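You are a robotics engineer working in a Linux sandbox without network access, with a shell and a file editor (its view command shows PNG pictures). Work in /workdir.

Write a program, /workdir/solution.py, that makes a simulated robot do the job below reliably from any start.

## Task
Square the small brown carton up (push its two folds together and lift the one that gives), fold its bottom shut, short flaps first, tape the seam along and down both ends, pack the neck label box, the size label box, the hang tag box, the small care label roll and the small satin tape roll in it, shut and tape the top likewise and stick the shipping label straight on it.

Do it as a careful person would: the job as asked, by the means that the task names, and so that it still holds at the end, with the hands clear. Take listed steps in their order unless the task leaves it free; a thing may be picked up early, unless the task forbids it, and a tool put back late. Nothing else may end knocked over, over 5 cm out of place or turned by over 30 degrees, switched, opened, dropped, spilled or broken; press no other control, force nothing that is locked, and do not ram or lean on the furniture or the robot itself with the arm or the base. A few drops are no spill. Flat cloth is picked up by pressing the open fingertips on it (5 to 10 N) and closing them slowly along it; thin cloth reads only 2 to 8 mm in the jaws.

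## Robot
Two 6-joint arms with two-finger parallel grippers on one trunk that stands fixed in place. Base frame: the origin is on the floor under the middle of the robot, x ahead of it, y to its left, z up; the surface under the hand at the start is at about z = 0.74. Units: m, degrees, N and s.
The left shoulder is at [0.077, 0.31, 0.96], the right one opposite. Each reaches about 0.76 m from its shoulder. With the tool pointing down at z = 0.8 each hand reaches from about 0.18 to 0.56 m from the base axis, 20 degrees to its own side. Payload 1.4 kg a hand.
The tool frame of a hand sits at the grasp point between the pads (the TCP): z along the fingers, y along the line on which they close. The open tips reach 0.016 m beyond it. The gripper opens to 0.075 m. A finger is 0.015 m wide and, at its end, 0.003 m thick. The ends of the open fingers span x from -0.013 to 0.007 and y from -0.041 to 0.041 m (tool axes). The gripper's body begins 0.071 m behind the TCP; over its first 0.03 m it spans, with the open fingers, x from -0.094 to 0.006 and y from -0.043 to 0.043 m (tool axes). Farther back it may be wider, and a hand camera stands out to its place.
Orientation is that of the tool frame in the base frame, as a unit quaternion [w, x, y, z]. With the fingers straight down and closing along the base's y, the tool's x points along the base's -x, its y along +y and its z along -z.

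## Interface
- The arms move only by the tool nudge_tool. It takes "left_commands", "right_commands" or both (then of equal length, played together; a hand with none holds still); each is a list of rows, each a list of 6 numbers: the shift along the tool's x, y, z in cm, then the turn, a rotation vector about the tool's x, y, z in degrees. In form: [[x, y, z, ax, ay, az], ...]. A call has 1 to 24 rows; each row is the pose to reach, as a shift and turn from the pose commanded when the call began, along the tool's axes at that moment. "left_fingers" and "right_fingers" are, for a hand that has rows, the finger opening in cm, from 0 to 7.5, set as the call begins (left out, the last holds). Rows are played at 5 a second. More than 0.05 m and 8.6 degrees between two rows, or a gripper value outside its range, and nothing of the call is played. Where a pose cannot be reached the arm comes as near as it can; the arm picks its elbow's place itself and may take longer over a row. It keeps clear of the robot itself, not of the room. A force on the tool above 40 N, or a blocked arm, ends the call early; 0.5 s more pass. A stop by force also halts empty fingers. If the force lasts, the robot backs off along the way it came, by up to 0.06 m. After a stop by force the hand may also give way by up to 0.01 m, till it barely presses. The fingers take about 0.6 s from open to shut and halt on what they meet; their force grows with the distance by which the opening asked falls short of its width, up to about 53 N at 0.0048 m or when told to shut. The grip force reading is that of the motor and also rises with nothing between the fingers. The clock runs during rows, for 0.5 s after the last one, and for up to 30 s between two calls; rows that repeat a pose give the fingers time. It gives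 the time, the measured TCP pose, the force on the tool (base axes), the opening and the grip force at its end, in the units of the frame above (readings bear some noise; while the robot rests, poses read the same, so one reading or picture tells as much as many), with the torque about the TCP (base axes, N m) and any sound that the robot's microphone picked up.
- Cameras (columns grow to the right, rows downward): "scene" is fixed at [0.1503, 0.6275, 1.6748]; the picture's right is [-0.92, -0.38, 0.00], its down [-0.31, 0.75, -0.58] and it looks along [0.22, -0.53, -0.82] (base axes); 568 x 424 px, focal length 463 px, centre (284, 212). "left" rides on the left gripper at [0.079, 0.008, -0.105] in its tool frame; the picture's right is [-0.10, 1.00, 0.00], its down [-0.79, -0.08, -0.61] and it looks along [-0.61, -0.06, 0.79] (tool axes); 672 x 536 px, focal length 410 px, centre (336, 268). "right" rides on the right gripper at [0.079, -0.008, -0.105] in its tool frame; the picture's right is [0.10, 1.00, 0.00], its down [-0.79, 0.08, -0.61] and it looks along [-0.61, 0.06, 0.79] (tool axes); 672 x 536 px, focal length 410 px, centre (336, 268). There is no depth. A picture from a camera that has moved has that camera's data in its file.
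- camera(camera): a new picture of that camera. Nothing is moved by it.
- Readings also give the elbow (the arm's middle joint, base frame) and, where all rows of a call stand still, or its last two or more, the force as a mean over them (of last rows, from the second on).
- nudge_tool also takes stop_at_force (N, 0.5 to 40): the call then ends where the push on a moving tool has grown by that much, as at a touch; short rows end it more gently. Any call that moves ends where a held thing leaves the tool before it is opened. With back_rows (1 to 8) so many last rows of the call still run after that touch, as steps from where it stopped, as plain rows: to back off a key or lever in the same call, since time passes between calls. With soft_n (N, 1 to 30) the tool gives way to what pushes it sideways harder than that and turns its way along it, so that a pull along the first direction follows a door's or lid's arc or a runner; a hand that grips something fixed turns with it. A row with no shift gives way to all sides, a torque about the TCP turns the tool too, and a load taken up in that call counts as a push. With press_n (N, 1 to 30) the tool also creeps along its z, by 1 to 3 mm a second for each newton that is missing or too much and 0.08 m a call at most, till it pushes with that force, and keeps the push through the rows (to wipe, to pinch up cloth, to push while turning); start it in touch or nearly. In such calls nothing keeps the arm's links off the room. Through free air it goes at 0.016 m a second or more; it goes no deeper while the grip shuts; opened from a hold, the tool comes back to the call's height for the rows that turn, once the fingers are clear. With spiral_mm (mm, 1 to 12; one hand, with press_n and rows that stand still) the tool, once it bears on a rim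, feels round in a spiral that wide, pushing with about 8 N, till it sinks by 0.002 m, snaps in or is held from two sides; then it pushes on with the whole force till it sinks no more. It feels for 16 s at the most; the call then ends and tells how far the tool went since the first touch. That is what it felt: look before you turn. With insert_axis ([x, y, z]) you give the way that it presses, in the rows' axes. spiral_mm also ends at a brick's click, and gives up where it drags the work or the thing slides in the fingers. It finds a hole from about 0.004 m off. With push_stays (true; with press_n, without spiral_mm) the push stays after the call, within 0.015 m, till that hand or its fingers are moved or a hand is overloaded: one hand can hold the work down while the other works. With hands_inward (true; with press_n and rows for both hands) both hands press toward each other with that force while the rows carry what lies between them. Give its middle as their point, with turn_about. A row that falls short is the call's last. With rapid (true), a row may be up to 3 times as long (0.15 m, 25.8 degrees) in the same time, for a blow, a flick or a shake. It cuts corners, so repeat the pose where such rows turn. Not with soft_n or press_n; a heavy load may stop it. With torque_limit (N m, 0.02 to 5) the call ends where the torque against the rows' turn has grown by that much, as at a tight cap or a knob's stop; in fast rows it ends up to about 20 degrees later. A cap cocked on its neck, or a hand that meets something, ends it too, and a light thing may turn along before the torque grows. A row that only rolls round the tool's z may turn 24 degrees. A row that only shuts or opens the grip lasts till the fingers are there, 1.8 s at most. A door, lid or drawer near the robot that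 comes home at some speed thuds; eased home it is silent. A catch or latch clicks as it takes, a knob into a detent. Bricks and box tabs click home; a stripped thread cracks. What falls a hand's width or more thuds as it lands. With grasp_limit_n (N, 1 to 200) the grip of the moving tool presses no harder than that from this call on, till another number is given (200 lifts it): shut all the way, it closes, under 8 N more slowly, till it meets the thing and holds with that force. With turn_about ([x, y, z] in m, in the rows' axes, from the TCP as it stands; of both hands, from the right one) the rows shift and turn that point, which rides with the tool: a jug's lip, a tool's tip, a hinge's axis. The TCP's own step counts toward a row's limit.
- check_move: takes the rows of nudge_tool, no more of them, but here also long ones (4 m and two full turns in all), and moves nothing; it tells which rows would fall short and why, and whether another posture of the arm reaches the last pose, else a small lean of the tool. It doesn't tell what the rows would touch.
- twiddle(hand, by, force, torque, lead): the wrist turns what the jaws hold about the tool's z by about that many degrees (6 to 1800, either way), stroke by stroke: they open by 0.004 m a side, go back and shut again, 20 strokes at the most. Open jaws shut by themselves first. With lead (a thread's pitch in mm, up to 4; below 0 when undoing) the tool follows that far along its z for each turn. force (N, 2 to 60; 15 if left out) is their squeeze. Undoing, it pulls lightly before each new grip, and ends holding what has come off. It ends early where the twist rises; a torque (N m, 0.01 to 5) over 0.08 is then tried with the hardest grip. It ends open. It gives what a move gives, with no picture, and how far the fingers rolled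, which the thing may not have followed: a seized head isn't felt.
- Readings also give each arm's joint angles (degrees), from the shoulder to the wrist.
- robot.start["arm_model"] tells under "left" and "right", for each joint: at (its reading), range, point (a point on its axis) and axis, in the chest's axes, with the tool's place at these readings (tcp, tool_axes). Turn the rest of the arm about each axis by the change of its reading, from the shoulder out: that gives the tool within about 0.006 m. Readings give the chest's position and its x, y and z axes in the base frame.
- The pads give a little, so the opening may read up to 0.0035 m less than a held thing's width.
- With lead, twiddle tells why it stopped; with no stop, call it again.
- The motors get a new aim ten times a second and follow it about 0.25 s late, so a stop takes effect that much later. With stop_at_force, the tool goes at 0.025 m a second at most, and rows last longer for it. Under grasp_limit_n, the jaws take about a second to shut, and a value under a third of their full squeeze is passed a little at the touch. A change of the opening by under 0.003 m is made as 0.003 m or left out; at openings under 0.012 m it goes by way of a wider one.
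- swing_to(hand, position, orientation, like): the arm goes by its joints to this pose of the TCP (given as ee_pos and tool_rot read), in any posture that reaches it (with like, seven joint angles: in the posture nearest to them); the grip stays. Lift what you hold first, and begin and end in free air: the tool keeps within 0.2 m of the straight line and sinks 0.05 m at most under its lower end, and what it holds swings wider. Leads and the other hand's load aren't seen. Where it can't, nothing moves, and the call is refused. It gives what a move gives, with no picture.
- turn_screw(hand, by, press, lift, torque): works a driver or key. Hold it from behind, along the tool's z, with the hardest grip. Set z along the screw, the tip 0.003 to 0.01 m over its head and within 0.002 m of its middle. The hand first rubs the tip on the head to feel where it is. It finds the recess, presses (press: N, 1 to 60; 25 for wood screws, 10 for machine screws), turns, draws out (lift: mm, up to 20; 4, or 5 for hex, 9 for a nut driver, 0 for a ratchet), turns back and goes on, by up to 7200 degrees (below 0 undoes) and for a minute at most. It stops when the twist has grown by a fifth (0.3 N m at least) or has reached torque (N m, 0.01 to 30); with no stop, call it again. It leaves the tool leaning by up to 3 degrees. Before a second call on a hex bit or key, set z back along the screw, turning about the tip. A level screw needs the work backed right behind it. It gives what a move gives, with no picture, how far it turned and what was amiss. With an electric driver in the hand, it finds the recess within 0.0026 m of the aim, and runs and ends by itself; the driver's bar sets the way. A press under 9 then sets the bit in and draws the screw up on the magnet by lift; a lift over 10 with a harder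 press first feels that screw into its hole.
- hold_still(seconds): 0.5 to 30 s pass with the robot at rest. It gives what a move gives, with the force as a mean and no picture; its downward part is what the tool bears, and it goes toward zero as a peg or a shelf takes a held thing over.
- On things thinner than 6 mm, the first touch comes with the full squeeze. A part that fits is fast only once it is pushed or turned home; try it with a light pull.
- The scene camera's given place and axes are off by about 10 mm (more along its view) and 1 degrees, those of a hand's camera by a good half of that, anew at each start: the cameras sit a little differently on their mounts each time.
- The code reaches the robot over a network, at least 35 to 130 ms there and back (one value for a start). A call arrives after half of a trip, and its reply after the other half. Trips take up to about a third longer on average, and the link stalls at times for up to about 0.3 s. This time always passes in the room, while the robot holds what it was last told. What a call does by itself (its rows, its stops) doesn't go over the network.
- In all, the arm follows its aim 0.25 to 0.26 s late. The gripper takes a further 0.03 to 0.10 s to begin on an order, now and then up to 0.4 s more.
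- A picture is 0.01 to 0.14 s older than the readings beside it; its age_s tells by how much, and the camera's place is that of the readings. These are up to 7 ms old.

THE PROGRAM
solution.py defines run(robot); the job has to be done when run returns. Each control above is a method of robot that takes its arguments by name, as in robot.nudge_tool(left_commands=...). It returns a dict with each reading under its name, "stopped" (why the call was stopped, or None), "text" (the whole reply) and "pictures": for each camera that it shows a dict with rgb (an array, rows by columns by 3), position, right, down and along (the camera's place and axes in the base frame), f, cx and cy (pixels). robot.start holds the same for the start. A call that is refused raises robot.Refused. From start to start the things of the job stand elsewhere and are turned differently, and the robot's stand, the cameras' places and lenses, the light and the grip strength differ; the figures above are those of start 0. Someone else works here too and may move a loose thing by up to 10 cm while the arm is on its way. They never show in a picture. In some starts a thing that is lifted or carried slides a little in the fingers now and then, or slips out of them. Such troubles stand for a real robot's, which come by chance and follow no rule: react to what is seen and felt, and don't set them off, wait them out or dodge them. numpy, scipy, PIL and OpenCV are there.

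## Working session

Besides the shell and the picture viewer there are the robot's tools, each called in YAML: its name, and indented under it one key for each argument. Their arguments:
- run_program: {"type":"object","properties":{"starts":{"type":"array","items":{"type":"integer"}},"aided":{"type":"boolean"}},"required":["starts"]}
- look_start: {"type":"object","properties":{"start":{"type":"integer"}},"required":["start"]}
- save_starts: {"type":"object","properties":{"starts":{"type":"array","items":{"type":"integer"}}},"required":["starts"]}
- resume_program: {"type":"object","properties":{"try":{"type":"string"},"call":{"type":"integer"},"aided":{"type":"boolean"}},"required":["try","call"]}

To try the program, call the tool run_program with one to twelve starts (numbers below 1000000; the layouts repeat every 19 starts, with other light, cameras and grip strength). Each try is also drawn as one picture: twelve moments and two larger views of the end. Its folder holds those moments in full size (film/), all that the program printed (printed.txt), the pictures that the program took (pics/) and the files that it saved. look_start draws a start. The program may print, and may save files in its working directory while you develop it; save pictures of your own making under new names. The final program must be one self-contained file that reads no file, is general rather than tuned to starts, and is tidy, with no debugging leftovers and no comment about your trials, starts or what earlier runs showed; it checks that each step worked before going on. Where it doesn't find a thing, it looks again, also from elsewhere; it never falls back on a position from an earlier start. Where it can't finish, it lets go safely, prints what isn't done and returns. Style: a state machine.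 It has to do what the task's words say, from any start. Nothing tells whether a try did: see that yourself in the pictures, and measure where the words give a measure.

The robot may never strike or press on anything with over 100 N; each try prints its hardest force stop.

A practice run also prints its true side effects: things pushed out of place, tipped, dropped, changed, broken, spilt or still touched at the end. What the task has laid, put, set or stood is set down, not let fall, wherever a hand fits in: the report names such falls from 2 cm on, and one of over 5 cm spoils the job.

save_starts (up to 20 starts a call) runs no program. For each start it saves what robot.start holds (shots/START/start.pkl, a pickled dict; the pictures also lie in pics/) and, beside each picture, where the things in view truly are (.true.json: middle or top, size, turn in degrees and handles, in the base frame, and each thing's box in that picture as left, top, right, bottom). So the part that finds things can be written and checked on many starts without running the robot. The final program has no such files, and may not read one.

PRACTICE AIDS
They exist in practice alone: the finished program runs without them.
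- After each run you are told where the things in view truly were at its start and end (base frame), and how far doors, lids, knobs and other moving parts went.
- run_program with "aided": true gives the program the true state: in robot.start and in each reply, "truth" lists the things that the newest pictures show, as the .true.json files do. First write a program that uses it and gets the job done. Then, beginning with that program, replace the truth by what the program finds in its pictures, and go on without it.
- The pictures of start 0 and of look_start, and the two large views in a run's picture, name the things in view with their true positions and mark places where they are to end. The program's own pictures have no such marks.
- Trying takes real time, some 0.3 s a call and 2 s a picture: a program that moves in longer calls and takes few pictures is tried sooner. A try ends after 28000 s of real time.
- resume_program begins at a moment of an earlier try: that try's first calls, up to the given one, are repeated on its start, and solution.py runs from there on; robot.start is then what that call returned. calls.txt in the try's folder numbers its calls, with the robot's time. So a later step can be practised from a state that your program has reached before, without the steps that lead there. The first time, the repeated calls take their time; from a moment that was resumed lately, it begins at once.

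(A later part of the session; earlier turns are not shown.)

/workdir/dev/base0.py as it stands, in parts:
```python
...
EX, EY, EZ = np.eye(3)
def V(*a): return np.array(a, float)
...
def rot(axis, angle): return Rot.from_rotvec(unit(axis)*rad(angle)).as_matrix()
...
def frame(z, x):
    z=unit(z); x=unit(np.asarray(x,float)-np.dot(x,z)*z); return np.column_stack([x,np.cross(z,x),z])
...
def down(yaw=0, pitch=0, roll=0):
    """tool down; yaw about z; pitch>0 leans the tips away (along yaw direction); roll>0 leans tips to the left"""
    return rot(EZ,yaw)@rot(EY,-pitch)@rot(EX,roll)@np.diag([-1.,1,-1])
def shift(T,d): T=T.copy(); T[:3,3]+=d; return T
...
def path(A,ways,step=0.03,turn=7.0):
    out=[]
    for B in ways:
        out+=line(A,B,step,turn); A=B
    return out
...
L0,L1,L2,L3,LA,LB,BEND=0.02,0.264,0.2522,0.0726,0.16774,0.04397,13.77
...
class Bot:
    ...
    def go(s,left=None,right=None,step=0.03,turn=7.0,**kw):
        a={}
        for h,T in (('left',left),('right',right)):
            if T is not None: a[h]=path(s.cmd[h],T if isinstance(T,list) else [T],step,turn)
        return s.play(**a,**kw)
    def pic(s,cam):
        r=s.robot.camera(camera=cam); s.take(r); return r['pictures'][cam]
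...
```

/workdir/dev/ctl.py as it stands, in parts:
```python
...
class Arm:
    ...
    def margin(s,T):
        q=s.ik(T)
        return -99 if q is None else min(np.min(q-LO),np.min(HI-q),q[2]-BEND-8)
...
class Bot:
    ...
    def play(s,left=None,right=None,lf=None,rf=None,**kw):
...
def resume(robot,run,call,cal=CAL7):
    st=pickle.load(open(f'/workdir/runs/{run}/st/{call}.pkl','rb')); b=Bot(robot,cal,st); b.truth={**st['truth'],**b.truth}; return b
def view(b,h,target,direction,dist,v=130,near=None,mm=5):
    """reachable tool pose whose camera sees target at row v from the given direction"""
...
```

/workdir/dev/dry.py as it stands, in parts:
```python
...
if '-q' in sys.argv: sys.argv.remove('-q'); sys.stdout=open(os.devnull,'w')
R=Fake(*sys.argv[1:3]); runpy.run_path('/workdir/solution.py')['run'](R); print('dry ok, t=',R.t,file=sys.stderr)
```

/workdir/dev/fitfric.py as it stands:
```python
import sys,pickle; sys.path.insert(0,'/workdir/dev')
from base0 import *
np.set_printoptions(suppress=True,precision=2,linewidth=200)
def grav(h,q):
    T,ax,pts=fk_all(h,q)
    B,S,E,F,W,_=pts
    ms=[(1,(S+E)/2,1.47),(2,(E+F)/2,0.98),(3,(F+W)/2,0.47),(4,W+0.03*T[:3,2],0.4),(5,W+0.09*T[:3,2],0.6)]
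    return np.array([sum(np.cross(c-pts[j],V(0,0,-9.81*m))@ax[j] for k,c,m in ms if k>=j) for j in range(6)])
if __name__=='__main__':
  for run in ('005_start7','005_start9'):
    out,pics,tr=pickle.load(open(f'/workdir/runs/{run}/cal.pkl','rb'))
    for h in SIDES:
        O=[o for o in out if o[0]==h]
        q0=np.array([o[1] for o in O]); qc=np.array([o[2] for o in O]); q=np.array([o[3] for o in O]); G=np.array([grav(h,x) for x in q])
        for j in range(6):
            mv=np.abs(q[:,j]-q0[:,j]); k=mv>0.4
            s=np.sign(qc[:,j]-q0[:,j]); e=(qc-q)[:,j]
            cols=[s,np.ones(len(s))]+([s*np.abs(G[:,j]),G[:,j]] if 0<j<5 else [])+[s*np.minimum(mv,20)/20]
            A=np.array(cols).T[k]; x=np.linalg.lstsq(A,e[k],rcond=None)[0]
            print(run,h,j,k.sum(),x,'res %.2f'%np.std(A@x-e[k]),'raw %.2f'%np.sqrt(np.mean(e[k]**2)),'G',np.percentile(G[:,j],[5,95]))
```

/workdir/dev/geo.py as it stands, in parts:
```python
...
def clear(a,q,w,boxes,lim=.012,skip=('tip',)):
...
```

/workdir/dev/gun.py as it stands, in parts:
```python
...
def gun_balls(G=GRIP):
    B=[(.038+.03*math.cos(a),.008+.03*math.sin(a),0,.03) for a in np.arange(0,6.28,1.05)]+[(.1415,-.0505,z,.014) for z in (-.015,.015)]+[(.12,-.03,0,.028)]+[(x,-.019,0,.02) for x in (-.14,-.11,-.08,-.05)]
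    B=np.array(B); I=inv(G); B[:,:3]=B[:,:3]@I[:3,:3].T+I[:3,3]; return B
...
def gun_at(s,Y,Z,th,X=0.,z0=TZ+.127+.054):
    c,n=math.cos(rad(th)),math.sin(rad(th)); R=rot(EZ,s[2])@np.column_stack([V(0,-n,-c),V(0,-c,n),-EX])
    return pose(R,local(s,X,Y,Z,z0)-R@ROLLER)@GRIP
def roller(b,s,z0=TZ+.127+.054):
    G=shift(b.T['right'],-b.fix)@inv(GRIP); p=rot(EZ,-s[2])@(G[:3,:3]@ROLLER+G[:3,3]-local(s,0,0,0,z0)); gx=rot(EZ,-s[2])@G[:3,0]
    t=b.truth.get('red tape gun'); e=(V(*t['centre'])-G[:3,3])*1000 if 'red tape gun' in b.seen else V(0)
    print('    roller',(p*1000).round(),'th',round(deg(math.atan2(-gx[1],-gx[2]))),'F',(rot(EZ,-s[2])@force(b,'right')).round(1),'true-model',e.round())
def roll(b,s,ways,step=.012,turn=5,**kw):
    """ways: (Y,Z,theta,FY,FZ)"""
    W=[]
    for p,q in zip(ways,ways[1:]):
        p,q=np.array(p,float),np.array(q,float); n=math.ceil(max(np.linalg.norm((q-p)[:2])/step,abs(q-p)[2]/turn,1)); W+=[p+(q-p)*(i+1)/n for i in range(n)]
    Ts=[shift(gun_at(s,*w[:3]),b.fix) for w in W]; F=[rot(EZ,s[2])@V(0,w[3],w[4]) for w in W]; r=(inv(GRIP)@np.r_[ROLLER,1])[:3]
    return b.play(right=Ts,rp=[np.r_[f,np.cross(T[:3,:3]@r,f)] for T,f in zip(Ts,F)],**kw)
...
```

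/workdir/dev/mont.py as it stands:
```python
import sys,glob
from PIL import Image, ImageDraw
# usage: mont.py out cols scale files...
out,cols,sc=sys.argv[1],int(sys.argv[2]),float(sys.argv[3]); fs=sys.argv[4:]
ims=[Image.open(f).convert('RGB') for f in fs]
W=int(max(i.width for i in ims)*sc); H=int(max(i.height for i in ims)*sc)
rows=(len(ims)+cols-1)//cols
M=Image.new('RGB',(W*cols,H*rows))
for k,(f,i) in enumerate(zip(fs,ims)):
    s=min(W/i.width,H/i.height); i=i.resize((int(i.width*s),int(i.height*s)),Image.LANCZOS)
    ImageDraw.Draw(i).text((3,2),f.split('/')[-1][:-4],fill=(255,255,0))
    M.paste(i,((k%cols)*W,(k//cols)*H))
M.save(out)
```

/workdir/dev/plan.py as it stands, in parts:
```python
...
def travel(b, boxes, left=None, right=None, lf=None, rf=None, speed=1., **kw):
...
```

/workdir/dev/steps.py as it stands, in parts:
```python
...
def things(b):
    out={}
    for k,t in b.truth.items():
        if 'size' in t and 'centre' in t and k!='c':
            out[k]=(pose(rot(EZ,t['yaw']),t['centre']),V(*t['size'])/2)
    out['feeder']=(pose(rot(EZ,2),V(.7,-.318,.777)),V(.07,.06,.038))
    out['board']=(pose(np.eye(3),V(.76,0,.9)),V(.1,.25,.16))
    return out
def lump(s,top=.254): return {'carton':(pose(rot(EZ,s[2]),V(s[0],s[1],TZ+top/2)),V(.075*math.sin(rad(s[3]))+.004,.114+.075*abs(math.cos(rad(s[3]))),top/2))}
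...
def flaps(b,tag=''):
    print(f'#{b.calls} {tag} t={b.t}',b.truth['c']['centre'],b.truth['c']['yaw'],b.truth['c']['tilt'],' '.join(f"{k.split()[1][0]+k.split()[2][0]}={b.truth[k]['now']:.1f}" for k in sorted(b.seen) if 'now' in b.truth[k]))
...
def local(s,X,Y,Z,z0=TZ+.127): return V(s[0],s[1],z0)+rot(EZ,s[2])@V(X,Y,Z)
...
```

View /workdir/runs/057_start7/film.png

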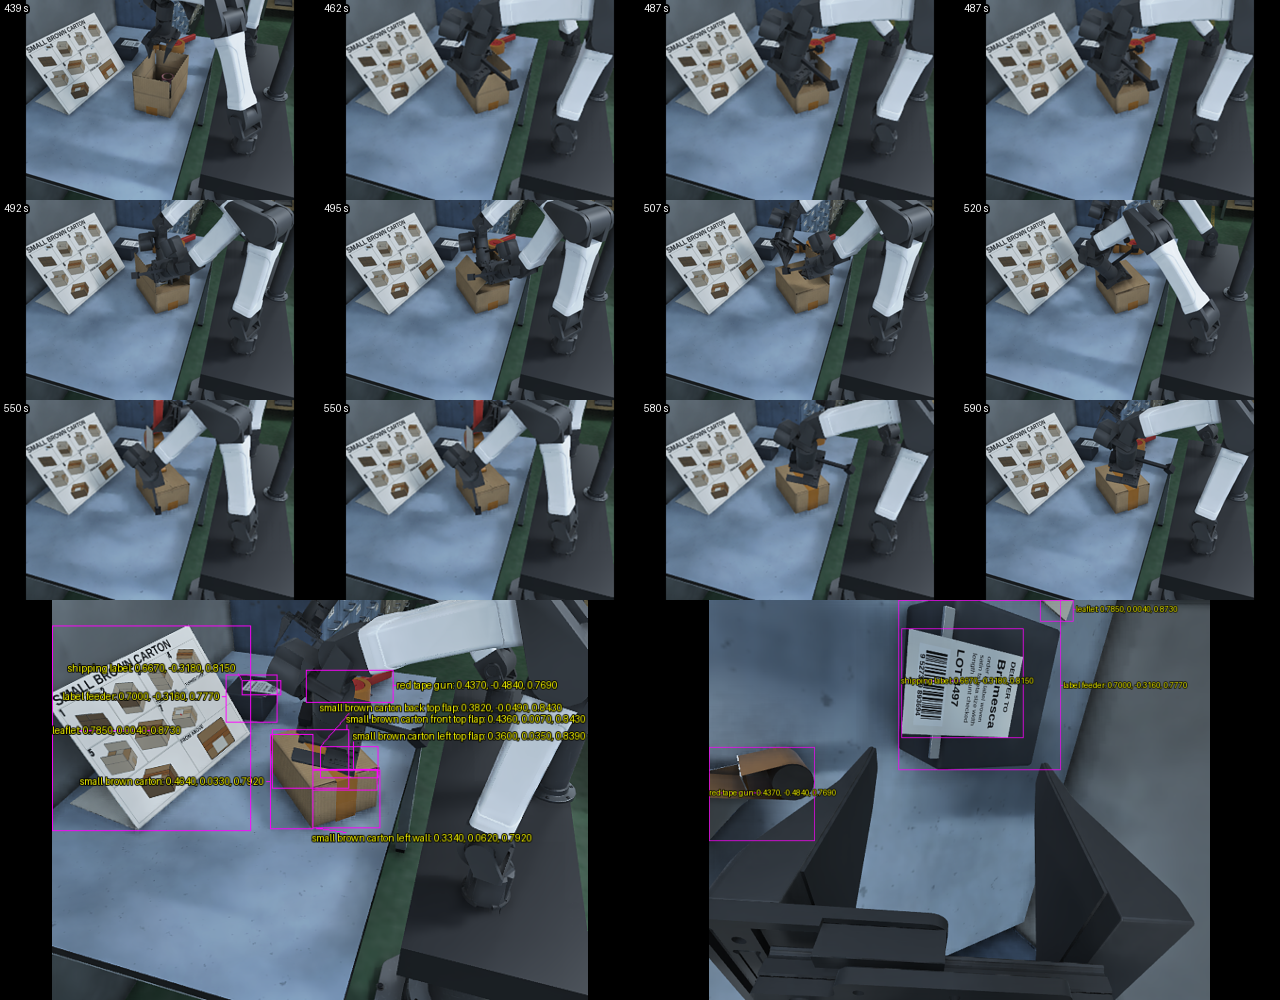

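```bash
cd /workdir
tail -3 runs/057_start7/calls.txt; ls runs/057_start7/st | sort -n | tail -2
cat > dev/label.py <<'E'
from top import *
ZT=.8445
def in_label(phi,sp):
    """tool axes in the label's frame (x along the label toward its free end, z up)"""
    return rot(EZ,phi)@frame(EX,EY*sp)
def pinch_label(c,az,phi,sp,slope=18,deep=.018):
    L=rot(EZ,az); R=L@in_label(phi,sp); R=rot(np.cross(EZ,R[:,2]),slope)@R
    return tip(R,c+L@V(-.05+deep,0,0))
def lay_label(s,X,phi,sp,slope,up=0.,deep=.018,Y=0.):
    L=rot(EZ,s[2]+90); R=L@rot(EY,slope)@in_label(phi,sp); n=.1-deep
    return tip(R,local(s,X,Y+.05-n*math.cos(rad(slope)),n*math.sin(rad(slope))+up,ZT))
if __name__=='__main__':
    b=Arm('right',CAL7['right']); s=(.41,-.02,42,90)
    for sp in (1,-1):
      for phi in (0,-15,-30):
        T=pinch_label(V(.667,-.318,.815),2,phi,sp); o=[round(b.margin(T))]
        for sl in (20,30):
            T=lay_label(s,.038,phi,sp,sl,-.01); o+=[round(b.margin(T)),b.margin(T)>0 and (b.ik(T).round(),clear(b,b.ik(T),.02,lump(s,.1045),.02))]
        print(sp,phi,o)
E
python3 dev/label.py
```

```text
305 586.6 s nudge_tool
306 589.4 s nudge_tool
307 589.5 s camera
306.pkl
307.pkl
1 0 [30, -99, False, -99, False]
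1 -15 [25, -99, False, -99, False]
1 -30 [17, 15, (array([14., 59., 70., 39., 17.,  3.]), [(-1, 'body', 'carton'), (2, 'finger', 'carton')]), 24, (array([16., 52., 74., 39., 26.,  3.]), [])]
-1 0 [28, -99, False, -99, False]
-1 -15 [33, -23, np.False_, -36, np.False_]
-1 -30 [43, -58, np.False_, -59, np.False_]
```

```bash
cd /workdir; cat > solution.py <<'E'
import sys; sys.path.insert(0,'/workdir/dev')
from label import *
def run(robot):
    b=resume(robot,'057_start7',307); s=(.41,-.02,42,90); arm=b.arm['right']
    B={k:v for k,v in things(b).items() if 'box' not in k and 'roll' not in k and 'label' not in k}; B['feeder']=things(b)['feeder']; B.update(lump(s,.105))
    lab=lambda tag:print('#',b.calls,tag,b.truth['shipping label'],'shipping label' in b.seen,b.w)
    travel(b,B,left=view(b,'left',V(.6,-.3,.82),V(.6,-.62,-.35),.42)); 
    travel(b,B,right=view(b,'right',local(s,0,-.11,-.01,ZT),rot(EZ,42)@V(.25,.7,-.65),.24)); b.pic('right')
    c=V(.667,-.318,.815); G=pinch_label(c,2,-30,1); back=-rot(EZ,2)@EX
    travel(b,B,right=shift(G,back*.045),rf=.03); b.pic('right'); b.go(right=G,step=.01); b.pic('right'); lab('in'); lag(b,['right'])
    b.play(right=[G]*4,rf=0); b.pic('right'); lab('pinched')
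    b.go(right=shift(G,back*.04+EZ*.02),step=.01); b.pic('right'); b.pic('left'); lab('pulled')
    b.go(right=shift(G,back*.09+EZ*.06),step=.01); b.pic('right'); b.pic('left'); lab('off')
    P=lambda up:lay_label(s,.038,-30,1,28,up)
    H=lambda Y,up=0:tip(down(s[2]-90,40),local(s,.038,Y,up,ZT))
    travel(b,B,right=P(.04),left=H(.06,.06),lf=0); b.pic('right'); b.pic('left'); lab('above')
    b.go(right=P(-.008),step=.01); b.pic('left'); lab('down')
    b.go(left=[H(.035,.02),H(.035)],step=.01); b.play(left=[H(.035)]*2,lp=-EZ*5); b.go(left=H(.01),step=.008); b.pic('right'); lab('pressed')
    b.play(right=[P(-.008)]*3,rf=.015); b.go(right=shift(P(0),rot(EZ,42)@V(0,-.05,0)),step=.008); b.pic('right'); lab('left')
    b.go(right=shift(P(.06),rot(EZ,42)@V(0,-.1,0))); b.go(left=H(-.045),step=.01); b.go(left=H(-.045,.04),lp=[EZ*0]); b.pic('left'); b.pic('scene'); lab('wiped')
E
DRY=1 python3 dev/dry.py 057_start7 307 -q 2>&1 | tail -5
```

```text
           ~~~~~~^^^^^^^^^^
  File "/workdir/dev/ctl.py", line 71, in play
    if bad: raise RuntimeError(f'{h} unreachable {bad[:2]} of {n}')
            ^^^^^^^^^^^^^^^^^^^^^^^^^^^^^^^^^^^^^^^^^^^^^^^^^^^^^^^
RuntimeError: right unreachable [(1, None), (2, None)] of 3
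```

```bash
cd /workdir; python3 - <<'E'
s=open('/workdir/solution.py').read()
s=s.replace("b.go(right=shift(P(0),rot(EZ,42)@V(0,-.05,0)),step=.008)","b.go(right=shift(P(0),rot(EZ,42)@V(-.012,-.035,0)),step=.008)")
s=s.replace("b.go(right=shift(P(.06),rot(EZ,42)@V(0,-.1,0)))","b.go(right=shift(P(.04),rot(EZ,42)@V(-.06,-.07,0)))")
open('/workdir/solution.py','w').write(s)
E
DRY=1 python3 dev/dry.py 057_start7 307 -q 2>&1 | tail -8
```

```text
dry ok, t= 36.800000000000004
```

resume_program:
  try: "057_start7"
  call: 307
  aided: true

```text
start 7: the program ran to its end; ended at 628 s after 33 calls; force stops 0; side effects: none; picture: runs/058_start7/film.png
truly, at the start (base frame, m): small brown carton middle [0.335, -0.004, 0.742], turned -87.0 degrees; neck label box middle [0.322, 0.181, 0.757], turned -19.0 degrees; small brown carton inside top [0.29, -0.006, 0.818], turned -87.0 degrees; size label box middle [0.365, 0.431, 0.755], turned -167.0 degrees; hang tag box middle [0.584, 0.002, 0.758], turned -90.0 degrees; small care label roll middle [0.416, 0.265, 0.756], turned -94.0 degrees; small satin tape roll middle [0.654, 0.303, 0.756], turned -13.0 degrees; shipping label middle [0.667, -0.318, 0.815], turned -88.0 degrees; small brown carton front bottom flap middle [0.246, -0.008, 0.742], turned to 0.0 degrees (shut 90.0, open 0.0); small brown carton left bottom flap middle [0.248, 0.027, 0.748], turned to 0.0 degrees (shut 90.0, open 0.0); small brown carton left wall middle [0.333, 0.032, 0.748], turned to 2.0 degrees (shut 90.0, open 0.0); small brown carton back bottom flap middle [0.254, -0.158, 0.751], turned to 0.0 degrees (shut 90.0, open 0.0); small brown carton back wall middle [0.343, -0.153, 0.751], turned to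 178.0 degrees (shut 90.0, open 0.0); small brown carton left top flap middle [0.418, 0.036, 0.748], turned to 0.0 degrees (shut 90.0, open 0.0); small brown carton front top flap middle [0.423, 0.001, 0.742], turned to 0.0 degrees (shut 90.0, open 0.0); small brown carton back top flap middle [0.431, -0.148, 0.751], turned to 0.0 degrees (shut 90.0, open 0.0)
truly, at the end (base frame, m): small brown carton middle [0.508, -0.014, 0.792], turned -51.0 degrees; shipping label middle [0.483, -0.033, 0.845], turned 37.0 degrees; small brown carton front top flap middle [0.479, -0.038, 0.843], turned to 90.1 degrees (shut 90.0, open 0.0); small brown carton left top flap middle [0.405, -0.006, 0.839], turned to 89.8 degrees (shut 90.0, open 0.0); small brown carton right top flap middle [0.496, -0.122, 0.839], turned to 89.8 degrees (shut 90.0, open 0.0); small brown carton back top flap middle [0.422, -0.091, 0.843], turned to 90.0 degrees (shut 90.0, open 0.0); small brown carton left wall middle [0.38, 0.023, 0.792], turned to 87.9 degrees (shut 90.0, open 0.0); small brown carton right wall middle [0.521, -0.151, 0.792], turned to 87.9 degrees (shut 90.0, open 0.0); small brown carton back wall middle [0.392, -0.115, 0.792], turned to 92.1 degrees (shut 90.0, open 0.0); leaflet middle [0.785, 0.004, 0.873], turned -100.0 degrees; label feeder middle [0.701, -0.316, 0.777], turned -88.0 degrees; red tape gun middle [0.437, -0.484, 0.769], turned 58.0 degrees
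truly, parts that move: small brown carton front bottom flap turns from 90 (shut) to 0 (open) degrees: 0 at the start, 0 to 90 on the way, 90 at the end; small brown carton left bottom flap turns from 90 (shut) to 0 (open) degrees: 0 at the start, 0 to 0 on the way, 0 at the end; small brown carton left wall turns from 90 (shut) to 0 (open) degrees: 2 at the start, 2 to 87.9 on the way, 87.9 at the end; small brown carton back bottom flap turns from 90 (shut) to 0 (open) degrees: 0 at the start, 0 to 90 on the way, 90 at the end; small brown carton back wall turns from 90 (shut) to 0 (open) degrees: 178 at the start, 92.1 to 178 on the way, 92.1 at the end; small brown carton left top flap turns from 90 (shut) to 0 (open) degrees: 0 at the start, 0 to 107.3 on the way, 89.8 at the end; small brown carton front top flap turns from 90 (shut) to 0 (open) degrees: 0 at the start, -1.4 to 90.3 on the way, 90.1 at the end; small brown carton back top flap turns from 90 (shut) to 0 (open) degrees: 0 at the start, -1.8 to 90.3 on the way, 90 at the end
# 314 in {'name': 'shipping label', 'centre': [0.667, -0.318, 0.815], 'size': [0.064, 0.1, 0.0], 'yaw': -88.0, 'tilt': 0, 'foot_top_z': [0.814, 0.816]} True {'left': 0.075, 'right': 0.0303}
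    [(array([-2.1,  0.2,  0.1]), array([ 2., -0.,  3.]))]
# 316 pinched {'name': 'shipping label', 'centre': [0.671, -0.319, 0.822], 'size': [0.064, 0.1, 0.0], 'yaw': -90.0, 'tilt': 8, 'foot_top_z': [0.815, 0.83]} True {'left': 0.075, 'right': 0.0003}
# 319 pulled {'name': 'shipping label', 'centre': [0.623, -0.322, 0.82], 'size': [0.064, 0.1, 0.0], 'yaw': -91.0, 'tilt': 9, 'foot_top_z': [0.809, 0.83]} True {'left': 0.075, 'right': 0.0003}
# 322 off {'name': 'shipping label', 'centre': [0.57, -0.323, 0.849], 'size': [0.064, 0.1, 0.0], 'yaw': -91.0, 'tilt': 28, 'foot_top_z': [0.823, 0.874]} True {'left': 0.075, 'right': 0.0003}
# 326 above {'name': 'shipping label', 'centre': [0.444, 0.009, 0.893], 'size': [0.064, 0.1, 0.0], 'yaw': 40.0, 'tilt': 37, 'foot_top_z': [0.863, 0.922]} True {'left': 0.0, 'right': 0.0003}
# 328 down {'name': 'shipping label', 'centre': [0.436, 0.014, 0.86], 'size': [0.064, 0.1, 0.0], 'yaw': 41.0, 'tilt': 17, 'foot_top_z': [0.845, 0.875]} True {'left': 0.0, 'right': 0.0003}
# 332 pressed {'name': 'shipping label', 'centre': [0.438, 0.015, 0.86], 'size': [0.064, 0.1, 0.0], 'yaw': 40.0, 'tilt': 25, 'foot_top_z': [0.845, 0.875]} True {'left': 0.0, 'right': 0.0003}
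# 335 left {'name': 'shipping label', 'centre': [0.44, 0.012, 0.848], 'size': [0.064, 0.1, 0.0], 'yaw': 40.0, 'tilt': 7, 'foot_top_z': [0.845, 0.851]} True {'left': 0.0, 'right': 0.0153}
# 340 wiped {'name': 'shipping label', 'centre': [0.483, -0.033, 0.845], 'size': [0.064, 0.1, 0.0], 'yaw': 37.0, 'tilt': 0, 'foot_top_z': [0.845, 0.846]} True {'left': 0.0, 'right': 0.0153}
```

```bash
cd /workdir; ls runs/058_start7/pics/*.png | wc -l; python3 dev/mont.py tmp/m.png 4 .6 runs/058_start7/pics/*.png
```

```text
16
```

View /workdir/tmp/m.png

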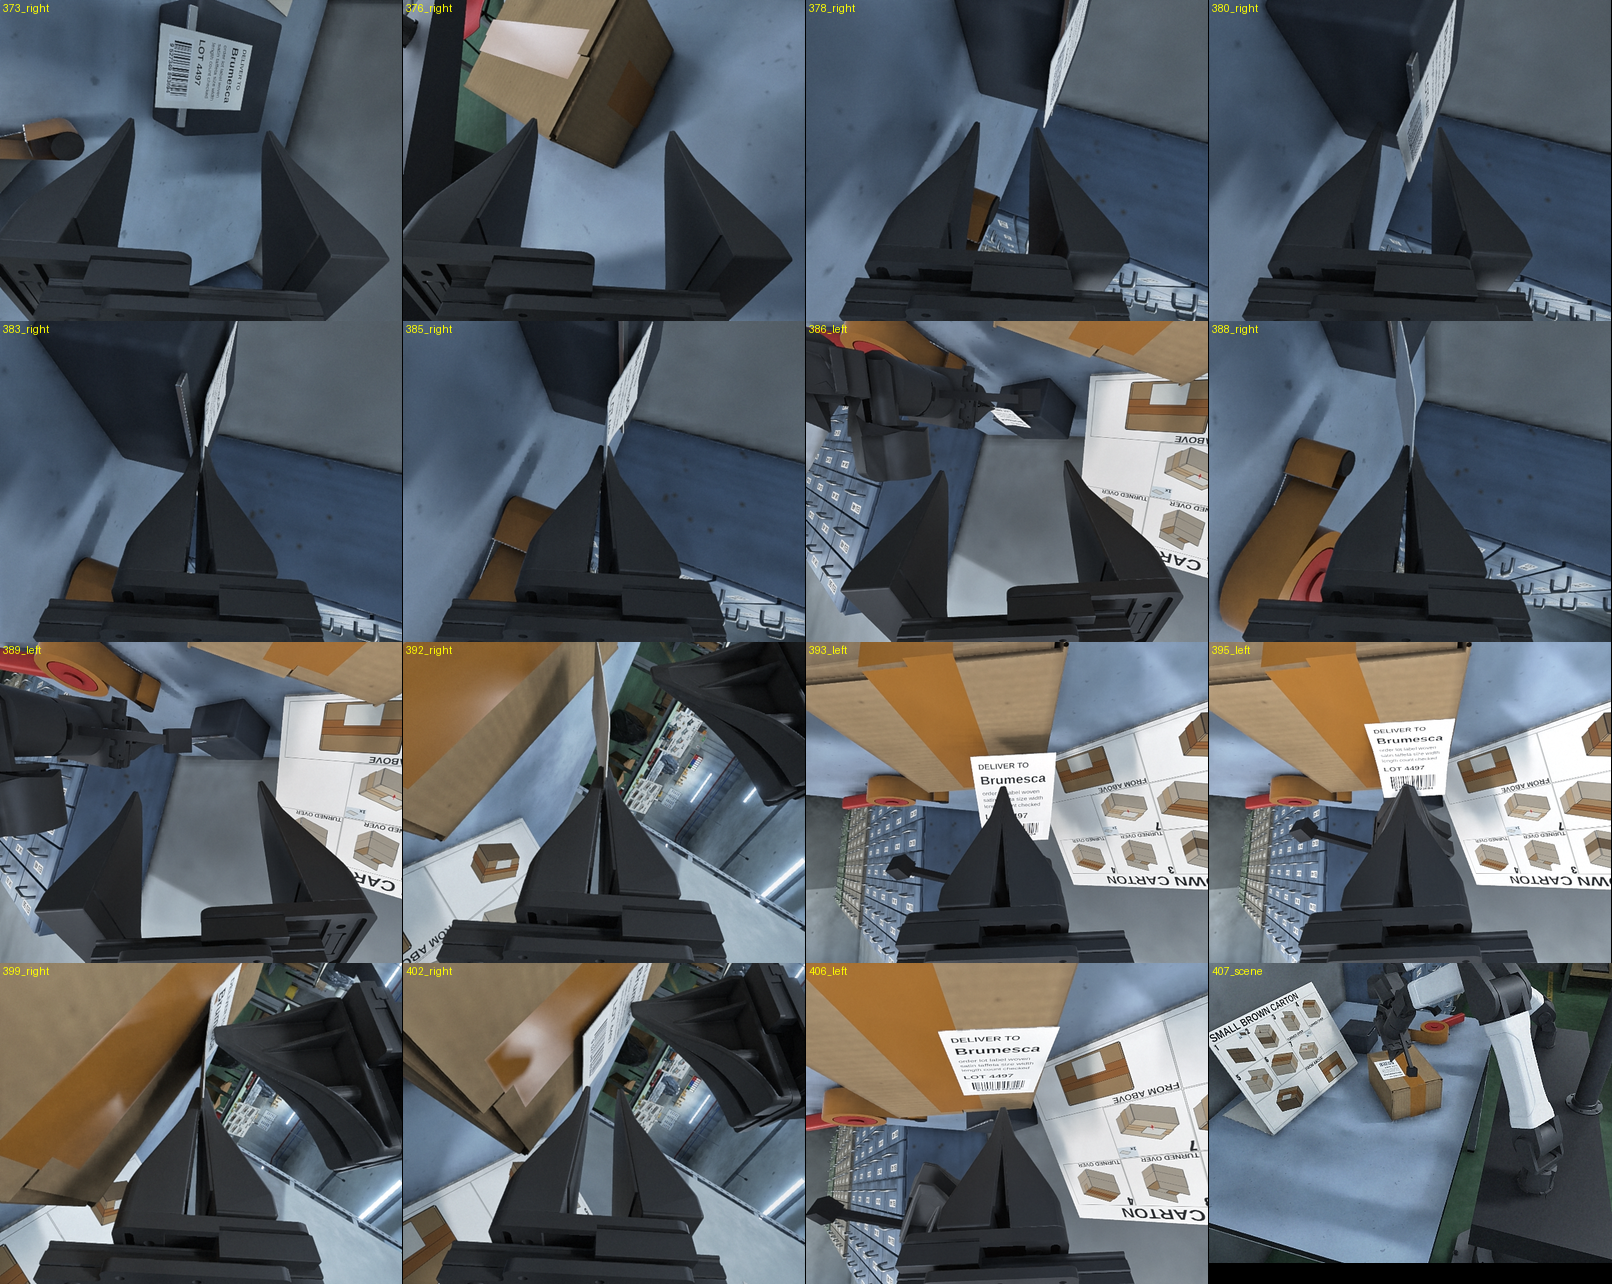

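```bash
cd /workdir; python3 - <<'E'
import cv2,numpy as np
a=cv2.imread('runs/058_start7/pics/376_right.png')[0:300,80:480]; a=cv2.resize(np.clip(a*1.0,0,255).astype('u1'),None,fx=2,fy=2,interpolation=cv2.INTER_CUBIC)
a=(255*(a/255.)**.6).astype('u1')
b=cv2.imread('runs/057_start7/pics/362_left.png'); b=cv2.resize(b,(752,600))
cv2.imwrite('tmp/m.png',np.hstack([a,b]))
E
```

```text
(no output)
```

View /workdir/tmp/m.png

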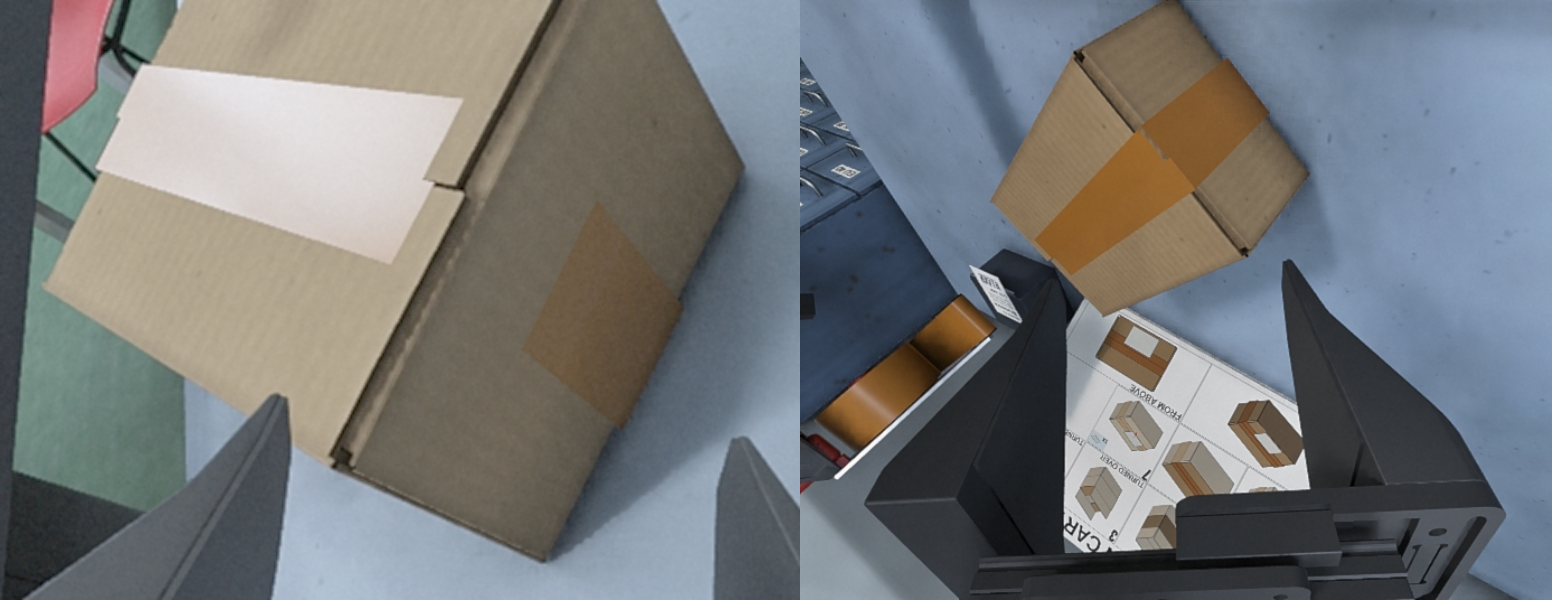

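```bash
cd /workdir
cat > solution.py <<'E'
import sys; sys.path.insert(0,'/workdir/dev')
from top import *
import gun
ZT=.8445
gun.gun_at.__defaults__=(0.,ZT); gun.roller.__defaults__=(ZT,)
def run(robot):
    b=resume(robot,'057_start7',284); s=(.4087,-.0203,42,90); arm=b.arm['right']; arm.held=gun_balls(); b.fix=V(.002,.002,.007)
    W=[(-.16,0,-10,0,0),(-.14,-.04,-10,0,0),(-.1255,-.04,-10,1,0),(-.1255,-.04,-10,4,0),(-.1255,-.028,-10,4,0),(-.1255,-.016,-9,4,0),(-.1255,-.004,-8,3,0),(-.1255,.016,-5,0,0),(-.105,.02,0,1,0),(-.1,.012,0,1,-5),(-.07,.012,5,1,-5)]
    for i,j in ((0,3),(3,4),(4,5),(5,6),(6,7),(7,8),(8,9),(9,10)):
        roll(b,s,W[i:j+1]); print(b.calls,W[j]); roller(b,s)
    flaps(b)
E
cat runs/057_start7/calls.txt | sed -n '283,287p'
```

```text
283 531.9 s nudge_tool
284 537.3 s nudge_tool
285 539.5 s nudge_tool
286 541.3 s nudge_tool
287 543.9 s nudge_tool
```

resume_program:
  try: "057_start7"
  call: 284
  aided: true

```text
start 7: the program ran to its end; ended at 546 s after 8 calls; force stops 0; side effects: ship carton back top is still touched; ship gun is still touched; picture: runs/059_start7/film.png
truly, at the start (base frame, m): small brown carton middle [0.335, -0.004, 0.742], turned -87.0 degrees; neck label box middle [0.322, 0.181, 0.757], turned -19.0 degrees; small brown carton inside top [0.29, -0.006, 0.818], turned -87.0 degrees; size label box middle [0.365, 0.431, 0.755], turned -167.0 degrees; hang tag box middle [0.584, 0.002, 0.758], turned -90.0 degrees; small care label roll middle [0.416, 0.265, 0.756], turned -94.0 degrees; small satin tape roll middle [0.654, 0.303, 0.756], turned -13.0 degrees; shipping label middle [0.667, -0.318, 0.815], turned -88.0 degrees; small brown carton front bottom flap middle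 [0.246, -0.008, 0.742], turned to 0.0 degrees (shut 90.0, open 0.0); small brown carton left bottom flap middle [0.248, 0.027, 0.748], turned to 0.0 degrees (shut 90.0, open 0.0); small brown carton left wall middle [0.333, 0.032, 0.748], turned to 2.0 degrees (shut 90.0, open 0.0); small brown carton back bottom flap middle [0.254, -0.158, 0.751], turned to 0.0 degrees (shut 90.0, open 0.0); small brown carton back wall middle [0.343, -0.153, 0.751], turned to 178.0 degrees (shut 90.0, open 0.0); small brown carton left top flap middle [0.418, 0.036, 0.748], turned to 0.0 degrees (shut 90.0, open 0.0); small brown carton front top flap middle [0.423, 0.001, 0.742], turned to 0.0 degrees (shut 90.0, open 0.0); small brown carton back top flap middle [0.431, -0.148, 0.751], turned to 0.0 degrees (shut 90.0, open 0.0)
truly, at the end (base frame, m): small brown carton middle [0.464, 0.033, 0.792], turned -48.0 degrees; small satin tape roll middle [0.458, -0.072, 0.799], turned -58.0 degrees; shipping label middle [0.667, -0.318, 0.815], turned -88.0 degrees; small brown carton left top flap middle [0.36, 0.035, 0.839], turned to 90.0 degrees (shut 90.0, open 0.0); small brown carton back top flap middle [0.382, -0.048, 0.843], turned to 90.3 degrees (shut 90.0, open 0.0); red tape gun middle [0.475, -0.092, 1.001], turned -42.0 degrees; small brown carton front top flap middle [0.436, 0.008, 0.843], turned to 90.3 degrees (shut 90.0, open 0.0); small brown carton left wall middle [0.333, 0.062, 0.792], turned to 87.9 degrees (shut 90.0, open 0.0); small brown carton right top flap middle [0.458, -0.076, 0.839], turned to 90.0 degrees (shut 90.0, open 0.0); small brown carton front bottom flap middle [0.436, 0.008, 0.742], turned to 90.0 degrees (shut 90.0, open 0.0);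 small brown carton right wall middle [0.484, -0.103, 0.792], turned to 87.9 degrees (shut 90.0, open 0.0); leaflet middle [0.785, 0.004, 0.873], turned -100.0 degrees; label feeder middle [0.7, -0.316, 0.777], turned -88.0 degrees
truly, parts that move: small brown carton front bottom flap turns from 90 (shut) to 0 (open) degrees: 0 at the start, 0 to 90 on the way, 90 at the end; small brown carton left bottom flap turns from 90 (shut) to 0 (open) degrees: 0 at the start, 0 to 0 on the way, 0 at the end; small brown carton left wall turns from 90 (shut) to 0 (open) degrees: 2 at the start, 2 to 87.9 on the way, 87.9 at the end; small brown carton back bottom flap turns from 90 (shut) to 0 (open) degrees: 0 at the start, 0 to 90 on the way, 90 at the end; small brown carton back wall turns from 90 (shut) to 0 (open) degrees: 178 at the start, 92.1 to 178 on the way, 92.1 at the end; small brown carton left top flap turns from 90 (shut) to 0 (open) degrees: 0 at the start, 0 to 107.3 on the way, 90 at the end; small brown carton front top flap turns from 90 (shut) to 0 (open) degrees: 0 at the start, -1.4 to 90.3 on the way, 90.3 at the end; small brown carton back top flap turns from 90 (shut) to 0 (open) degrees: 0 at the start, -1.8 to 90.3 on the way, 90.3 at the end
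  >285 ['heard: rip']
285 (-0.1255, -0.04, -10, 4, 0)
    roller [  -1. -124.  -45.] th -10 F [-1.4  4.5  2.2] true-model [ 1. -3.  1.]
286 (-0.1255, -0.028, -10, 4, 0)
    roller [   1. -124.  -30.] th -10 F [-1.6  4.5  1.8] true-model [ 0. -3.  1.]
  >287 ['heard: rip']
287 (-0.1255, -0.016, -9, 4, 0)
    roller [   2. -124.  -17.] th -9 F [-1.5  4.3  1.9] true-model [ 0. -3.  1.]
288 (-0.1255, -0.004, -8, 3, 0)
    roller [   3. -123.   -3.] th -8 F [-2.6  3.3  2.3] true-model [ 0. -3.  2.]
289 (-0.1255, 0.016, -5, 0, 0)
    roller [   4. -121.   16.] th -5 F [-2.5 -0.2  3.4] true-model [-2. -0.  1.]
290 (-0.105, 0.02, 0, 1, 0)
    roller [  3. -88.  20.] th -2 F [-3.3 -0.8  3.8] true-model [-1.  2.  1.]
  >291 ['heard: rip']
291 (-0.1, 0.012, 0, 1, -5)
    roller [ -2. -89.   8.] th -2 F [ 0.5 -0.3 -0.4] true-model [-1.  0.  3.]
  >292 ['heard: rip']
292 (-0.07, 0.012, 5, 1, -5)
    roller [ -0. -57.   9.] th 3 F [-0.2 -0.5 -0.9] true-model [-1.  1.  3.]
#292  t=546.1 [0.464, 0.033, 0.792] -48.0 90 bb=90.0 bt=90.3 bw=92.1 fb=90.0 ft=90.3 lt=90.0 lw=87.9 rb=89.7 rt=90.0 rw=87.9
```

```bash
cd /workdir
cat dev/calfit.py; cat tmp/lay.py; grep -l "drag(" runs/*/solution.py; cat runs/019_start7/solution.py runs/021_start7/solution.py
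```

```text
import sys,pickle,cv2; sys.path.insert(0,'/workdir/dev')
from base0 import *
from fitfric import grav
from scipy.optimize import least_squares
from scipy import ndimage as ni
np.set_printoptions(suppress=True,precision=2,linewidth=200)
def contour_pts(rgb):
    f=cv2.GaussianBlur(rgb.astype(np.float32),(0,0),0.8)
    c=f[...,0]-f[...,2]; n=c/(f.sum(2)+30); g=(f[...,0]-f[...,1])/(c+1e-3)
    m=((n>0.05)&(c>12)&(g>0.05)&(g<0.65)).astype(np.uint8)
    m=cv2.morphologyEx(m,cv2.MORPH_OPEN,np.ones((3,3),np.uint8))
    k,lab,st,_=cv2.connectedComponentsWithStats(m); m=(lab==1+np.argmax(st[1:,4])).astype(np.uint8)
    cs=max(cv2.findContours(m,cv2.RETR_EXTERNAL,cv2.CHAIN_APPROX_NONE)[0],key=len)[:,0].astype(float)
    t=np.roll(cs,-4,0)-np.roll(cs,4,0); t/=np.linalg.norm(t,axis=1)[:,None]+1e-9; nn=np.c_[-t[:,1],t[:,0]]
    s=np.arange(-6,6.01,.25); P=cs[:,None]+s[None,:,None]*nn[:,None]
    pr=ni.map_coordinates(c,[P[...,1],P[...,0]],order=1); pr=np.maximum(pr,0)*2+np.minimum(pr,0)*0.5
    d=-(pr[:,4:]-pr[:,:-4]); j=d.argmax(1)+2
    pts=P[np.arange(len(P)),j]
    out=cs+5*nn; o=np.stack([ni.map_coordinates(f[...,i],[out[:,1],out[:,0]],order=1) for i in range(3)],1)
    finger=(o.max(1)<90)&(np.abs(o[:,2]-o[:,0])<14)&(cs[:,1]>175)
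    ok=(cs.min(1)>4)&(cs[:,0]<667)&~finger
    return pts[ok][::4],nn[ok][::4]
def segs(d):
    s1,s2,bl,bs,al,ar=d
    z=lambda a: 0.7465+(min(a,.04)+.11)/.15*.0055
    S=[]
    for g in(1,-1):
        pl=[(al,0),(al,.0465),(-.11+s1,.0465),(-.11+s1,bs),(.04-s1,bs),(.04-s1,.0465),(.04+s2,.0505),(.04+s2,bl),(.26-s2,bl),(.26-s2,.0505),(ar,.0505),(ar,0)]
        pl=[(a,g*b,z(a)) for a,b in pl]; S+=list(zip(pl,pl[1:]))
    return np.array(S)
def camT(p): return pose(np.column_stack([p['right'],p['down'],p['along']]),p['position'])
def resid(Tc,C,S,pts,nn,f):
    X=(S.reshape(-1,3)@C[:3,:3].T+C[:3,3]-Tc[:3,3])@Tc[:3,:3]
    U=(X[:,:2]/X[:,2:]*f+V(336,268)).reshape(-1,2,2)
    A=U[:,0];D=U[:,1]-A; L=np.linalg.norm(D,axis=1); D=D/L[:,None]
    r=pts[:,None]-A[None]; t=(r*D).sum(2); e=r[...,0]*D[:,1]-r[...,1]*D[:,0]
    dist=np.hypot(e,t-np.clip(t,0,L))+60*(np.abs(nn@D.T)>.6)
    j=dist.argmin(1); return e[np.arange(len(pts)),j]
def pert(T,x): return T@pose(Rot.from_rotvec(rad(x[3:6])).as_matrix(),x[:3]/1000)
if __name__=='__main__':
  ALL={}
  for run in sys.argv[1:]:
    out,pics,tr=pickle.load(open(f'/workdir/runs/{run}/cal.pkl','rb'))
    T={t['name']:t for t in tr}; c=T['small brown carton']; bw=np.array(T['small brown carton back wall']['pivot'])
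    yaw=deg(math.atan2(*(bw-np.array(c['centre']))[1::-1]))
    C=pose(rot(EZ,yaw),c['centre'][:2]+[0]); d0=V(.002,.003,.127,.122,-.11,.26)
    R=[]
    for h,q,m,p in pics:
        pts,nn=contour_pts(p['rgb']); T0=camT(p); x=np.zeros(6)
        for sc in (20,6,2,0.7):
            x=least_squares(lambda x:np.r_[resid(pert(T0,x),C,segs(d0),pts,nn,p['f']),x/V(10,10,10,4,4,4)*sc],x,loss='cauchy',f_scale=sc).x
        e=resid(pert(T0,x),C,segs(d0),pts,nn,p['f'])
        R.append(dict(h=h,q=q,m=m,T0=T0,x=x,pts=pts,nn=nn,f=p['f']))
        print(h,len(pts),'inl %.2f'%np.mean(abs(e)<1.5),x,q)
    ALL[run]=(C,R)
  pickle.dump(ALL,open('/workdir/tmp/calfit.pkl','wb'))
import sys; sys.path.insert(0,'/workdir/dev')
from ctl import *
import json,glob,cv2
def things(k):
    seen={}
    for f in glob.glob(f'/workdir/shots/{k}/pics/*.true.json'):
        d=json.load(open(f))
        for t in (d if isinstance(d,list) else d.get('things',d)): seen[t['name']]=t
    return seen
if __name__=='__main__':
  tiles=[]
  S=330
  for k in range(19):
    st=pickle.load(open(f'shots/{k}/start.pkl','rb')); p=st['pictures']['scene']
    X,Y=np.meshgrid(np.arange(.95,-.05,-1/S),np.arange(.62,-.75,-1/S),indexing='ij')
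    P=np.stack([X,Y,X*0+.745],-1)-np.array(p['position']); z=P@np.array(p['along'])
    im=cv2.remap(np.ascontiguousarray(p['rgb'][...,::-1]),(p['cx']+p['f']*(P@np.array(p['right']))/z).astype('f4'),(p['cy']+p['f']*(P@np.array(p['down']))/z).astype('f4'),cv2.INTER_LINEAR)
    px=lambda x,y:(int((.62-y)*S),int((.95-x)*S))
    for n,t in things(k).items():
        if 'size' in t and 'centre' in t:
            sx,sy=t['size'][:2]; a=(-sx/2,sx/2); b=(-sy/2,sy/2)
            if n=='small brown carton': a=(-.11,.26); b=(-.127,.127)
            R=rot(EZ,t['yaw']); pts=[px(*(V(*t['centre'])+R@V(u,v,0))[:2]) for u,v in ((a[0],b[0]),(a[1],b[0]),(a[1],b[1]),(a[0],b[1]))]
            cv2.polylines(im,[np.array(pts)],True,(0,255,255),1)
    for y in (.3,-.3):
        cv2.circle(im,px(.06,y),4,(0,0,255),-1); cv2.circle(im,px(.06,y),int(.5*S),(0,0,255),1)
    cv2.putText(im,str(k),(5,25),0,.9,(0,255,0),2); tiles.append(im)
  tiles.append(tiles[0]*0)
  cv2.imwrite('tmp/m.png',np.vstack([np.hstack(tiles[i:i+4]) for i in range(0,20,4)]))
runs/013_start7/solution.py
import sys; sys.path.insert(0,'/workdir/dev')
from steps import *
def run(robot):
    b=resume(robot,'014_start7',47)
    b.jgo(left=view(b,'left',V(.38,-.03,.86),V(.15,-.9,-.45),.45,v=200),right=tip(down(20,30),V(.36,-.25,.96)))
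    stand(b)
import sys; sys.path.insert(0,'/workdir/dev')
from steps import *
def run(robot):
    b=resume(robot,'019_start7',58)
    s=standing(b); P=pinches(s); print(s)
    travel(b,{**things(b),**lump(s)},**{h:shift(P[h],V(0,0,.045)) for h in SIDES},lf=.04,rf=.04); b.carton('above',())
    grab(b,s); b.show('grab'); b.carton('grab',('scene',))
    for top,psi,back in ((135,-30,65),(155,-50,80),(168,-62,90)):
        shear(b,[s,(.40,.02,0,90),(.40,.02,psi,top)]); b.show(top); b.carton(top,())
        shear(b,[(.40,.02,psi,top),(.40,.02,0,back)]); b.carton('back',())
        loose(b); b.carton('loose',()); b.wait(3); b.carton('later',())
        s=standing(b)
        if top<168: grab(b,s)
    b.go(**{h:shift(b.goal(h),V(0,0,.04)) for h in SIDES}); b.carton('end',('scene','left','right'))
```

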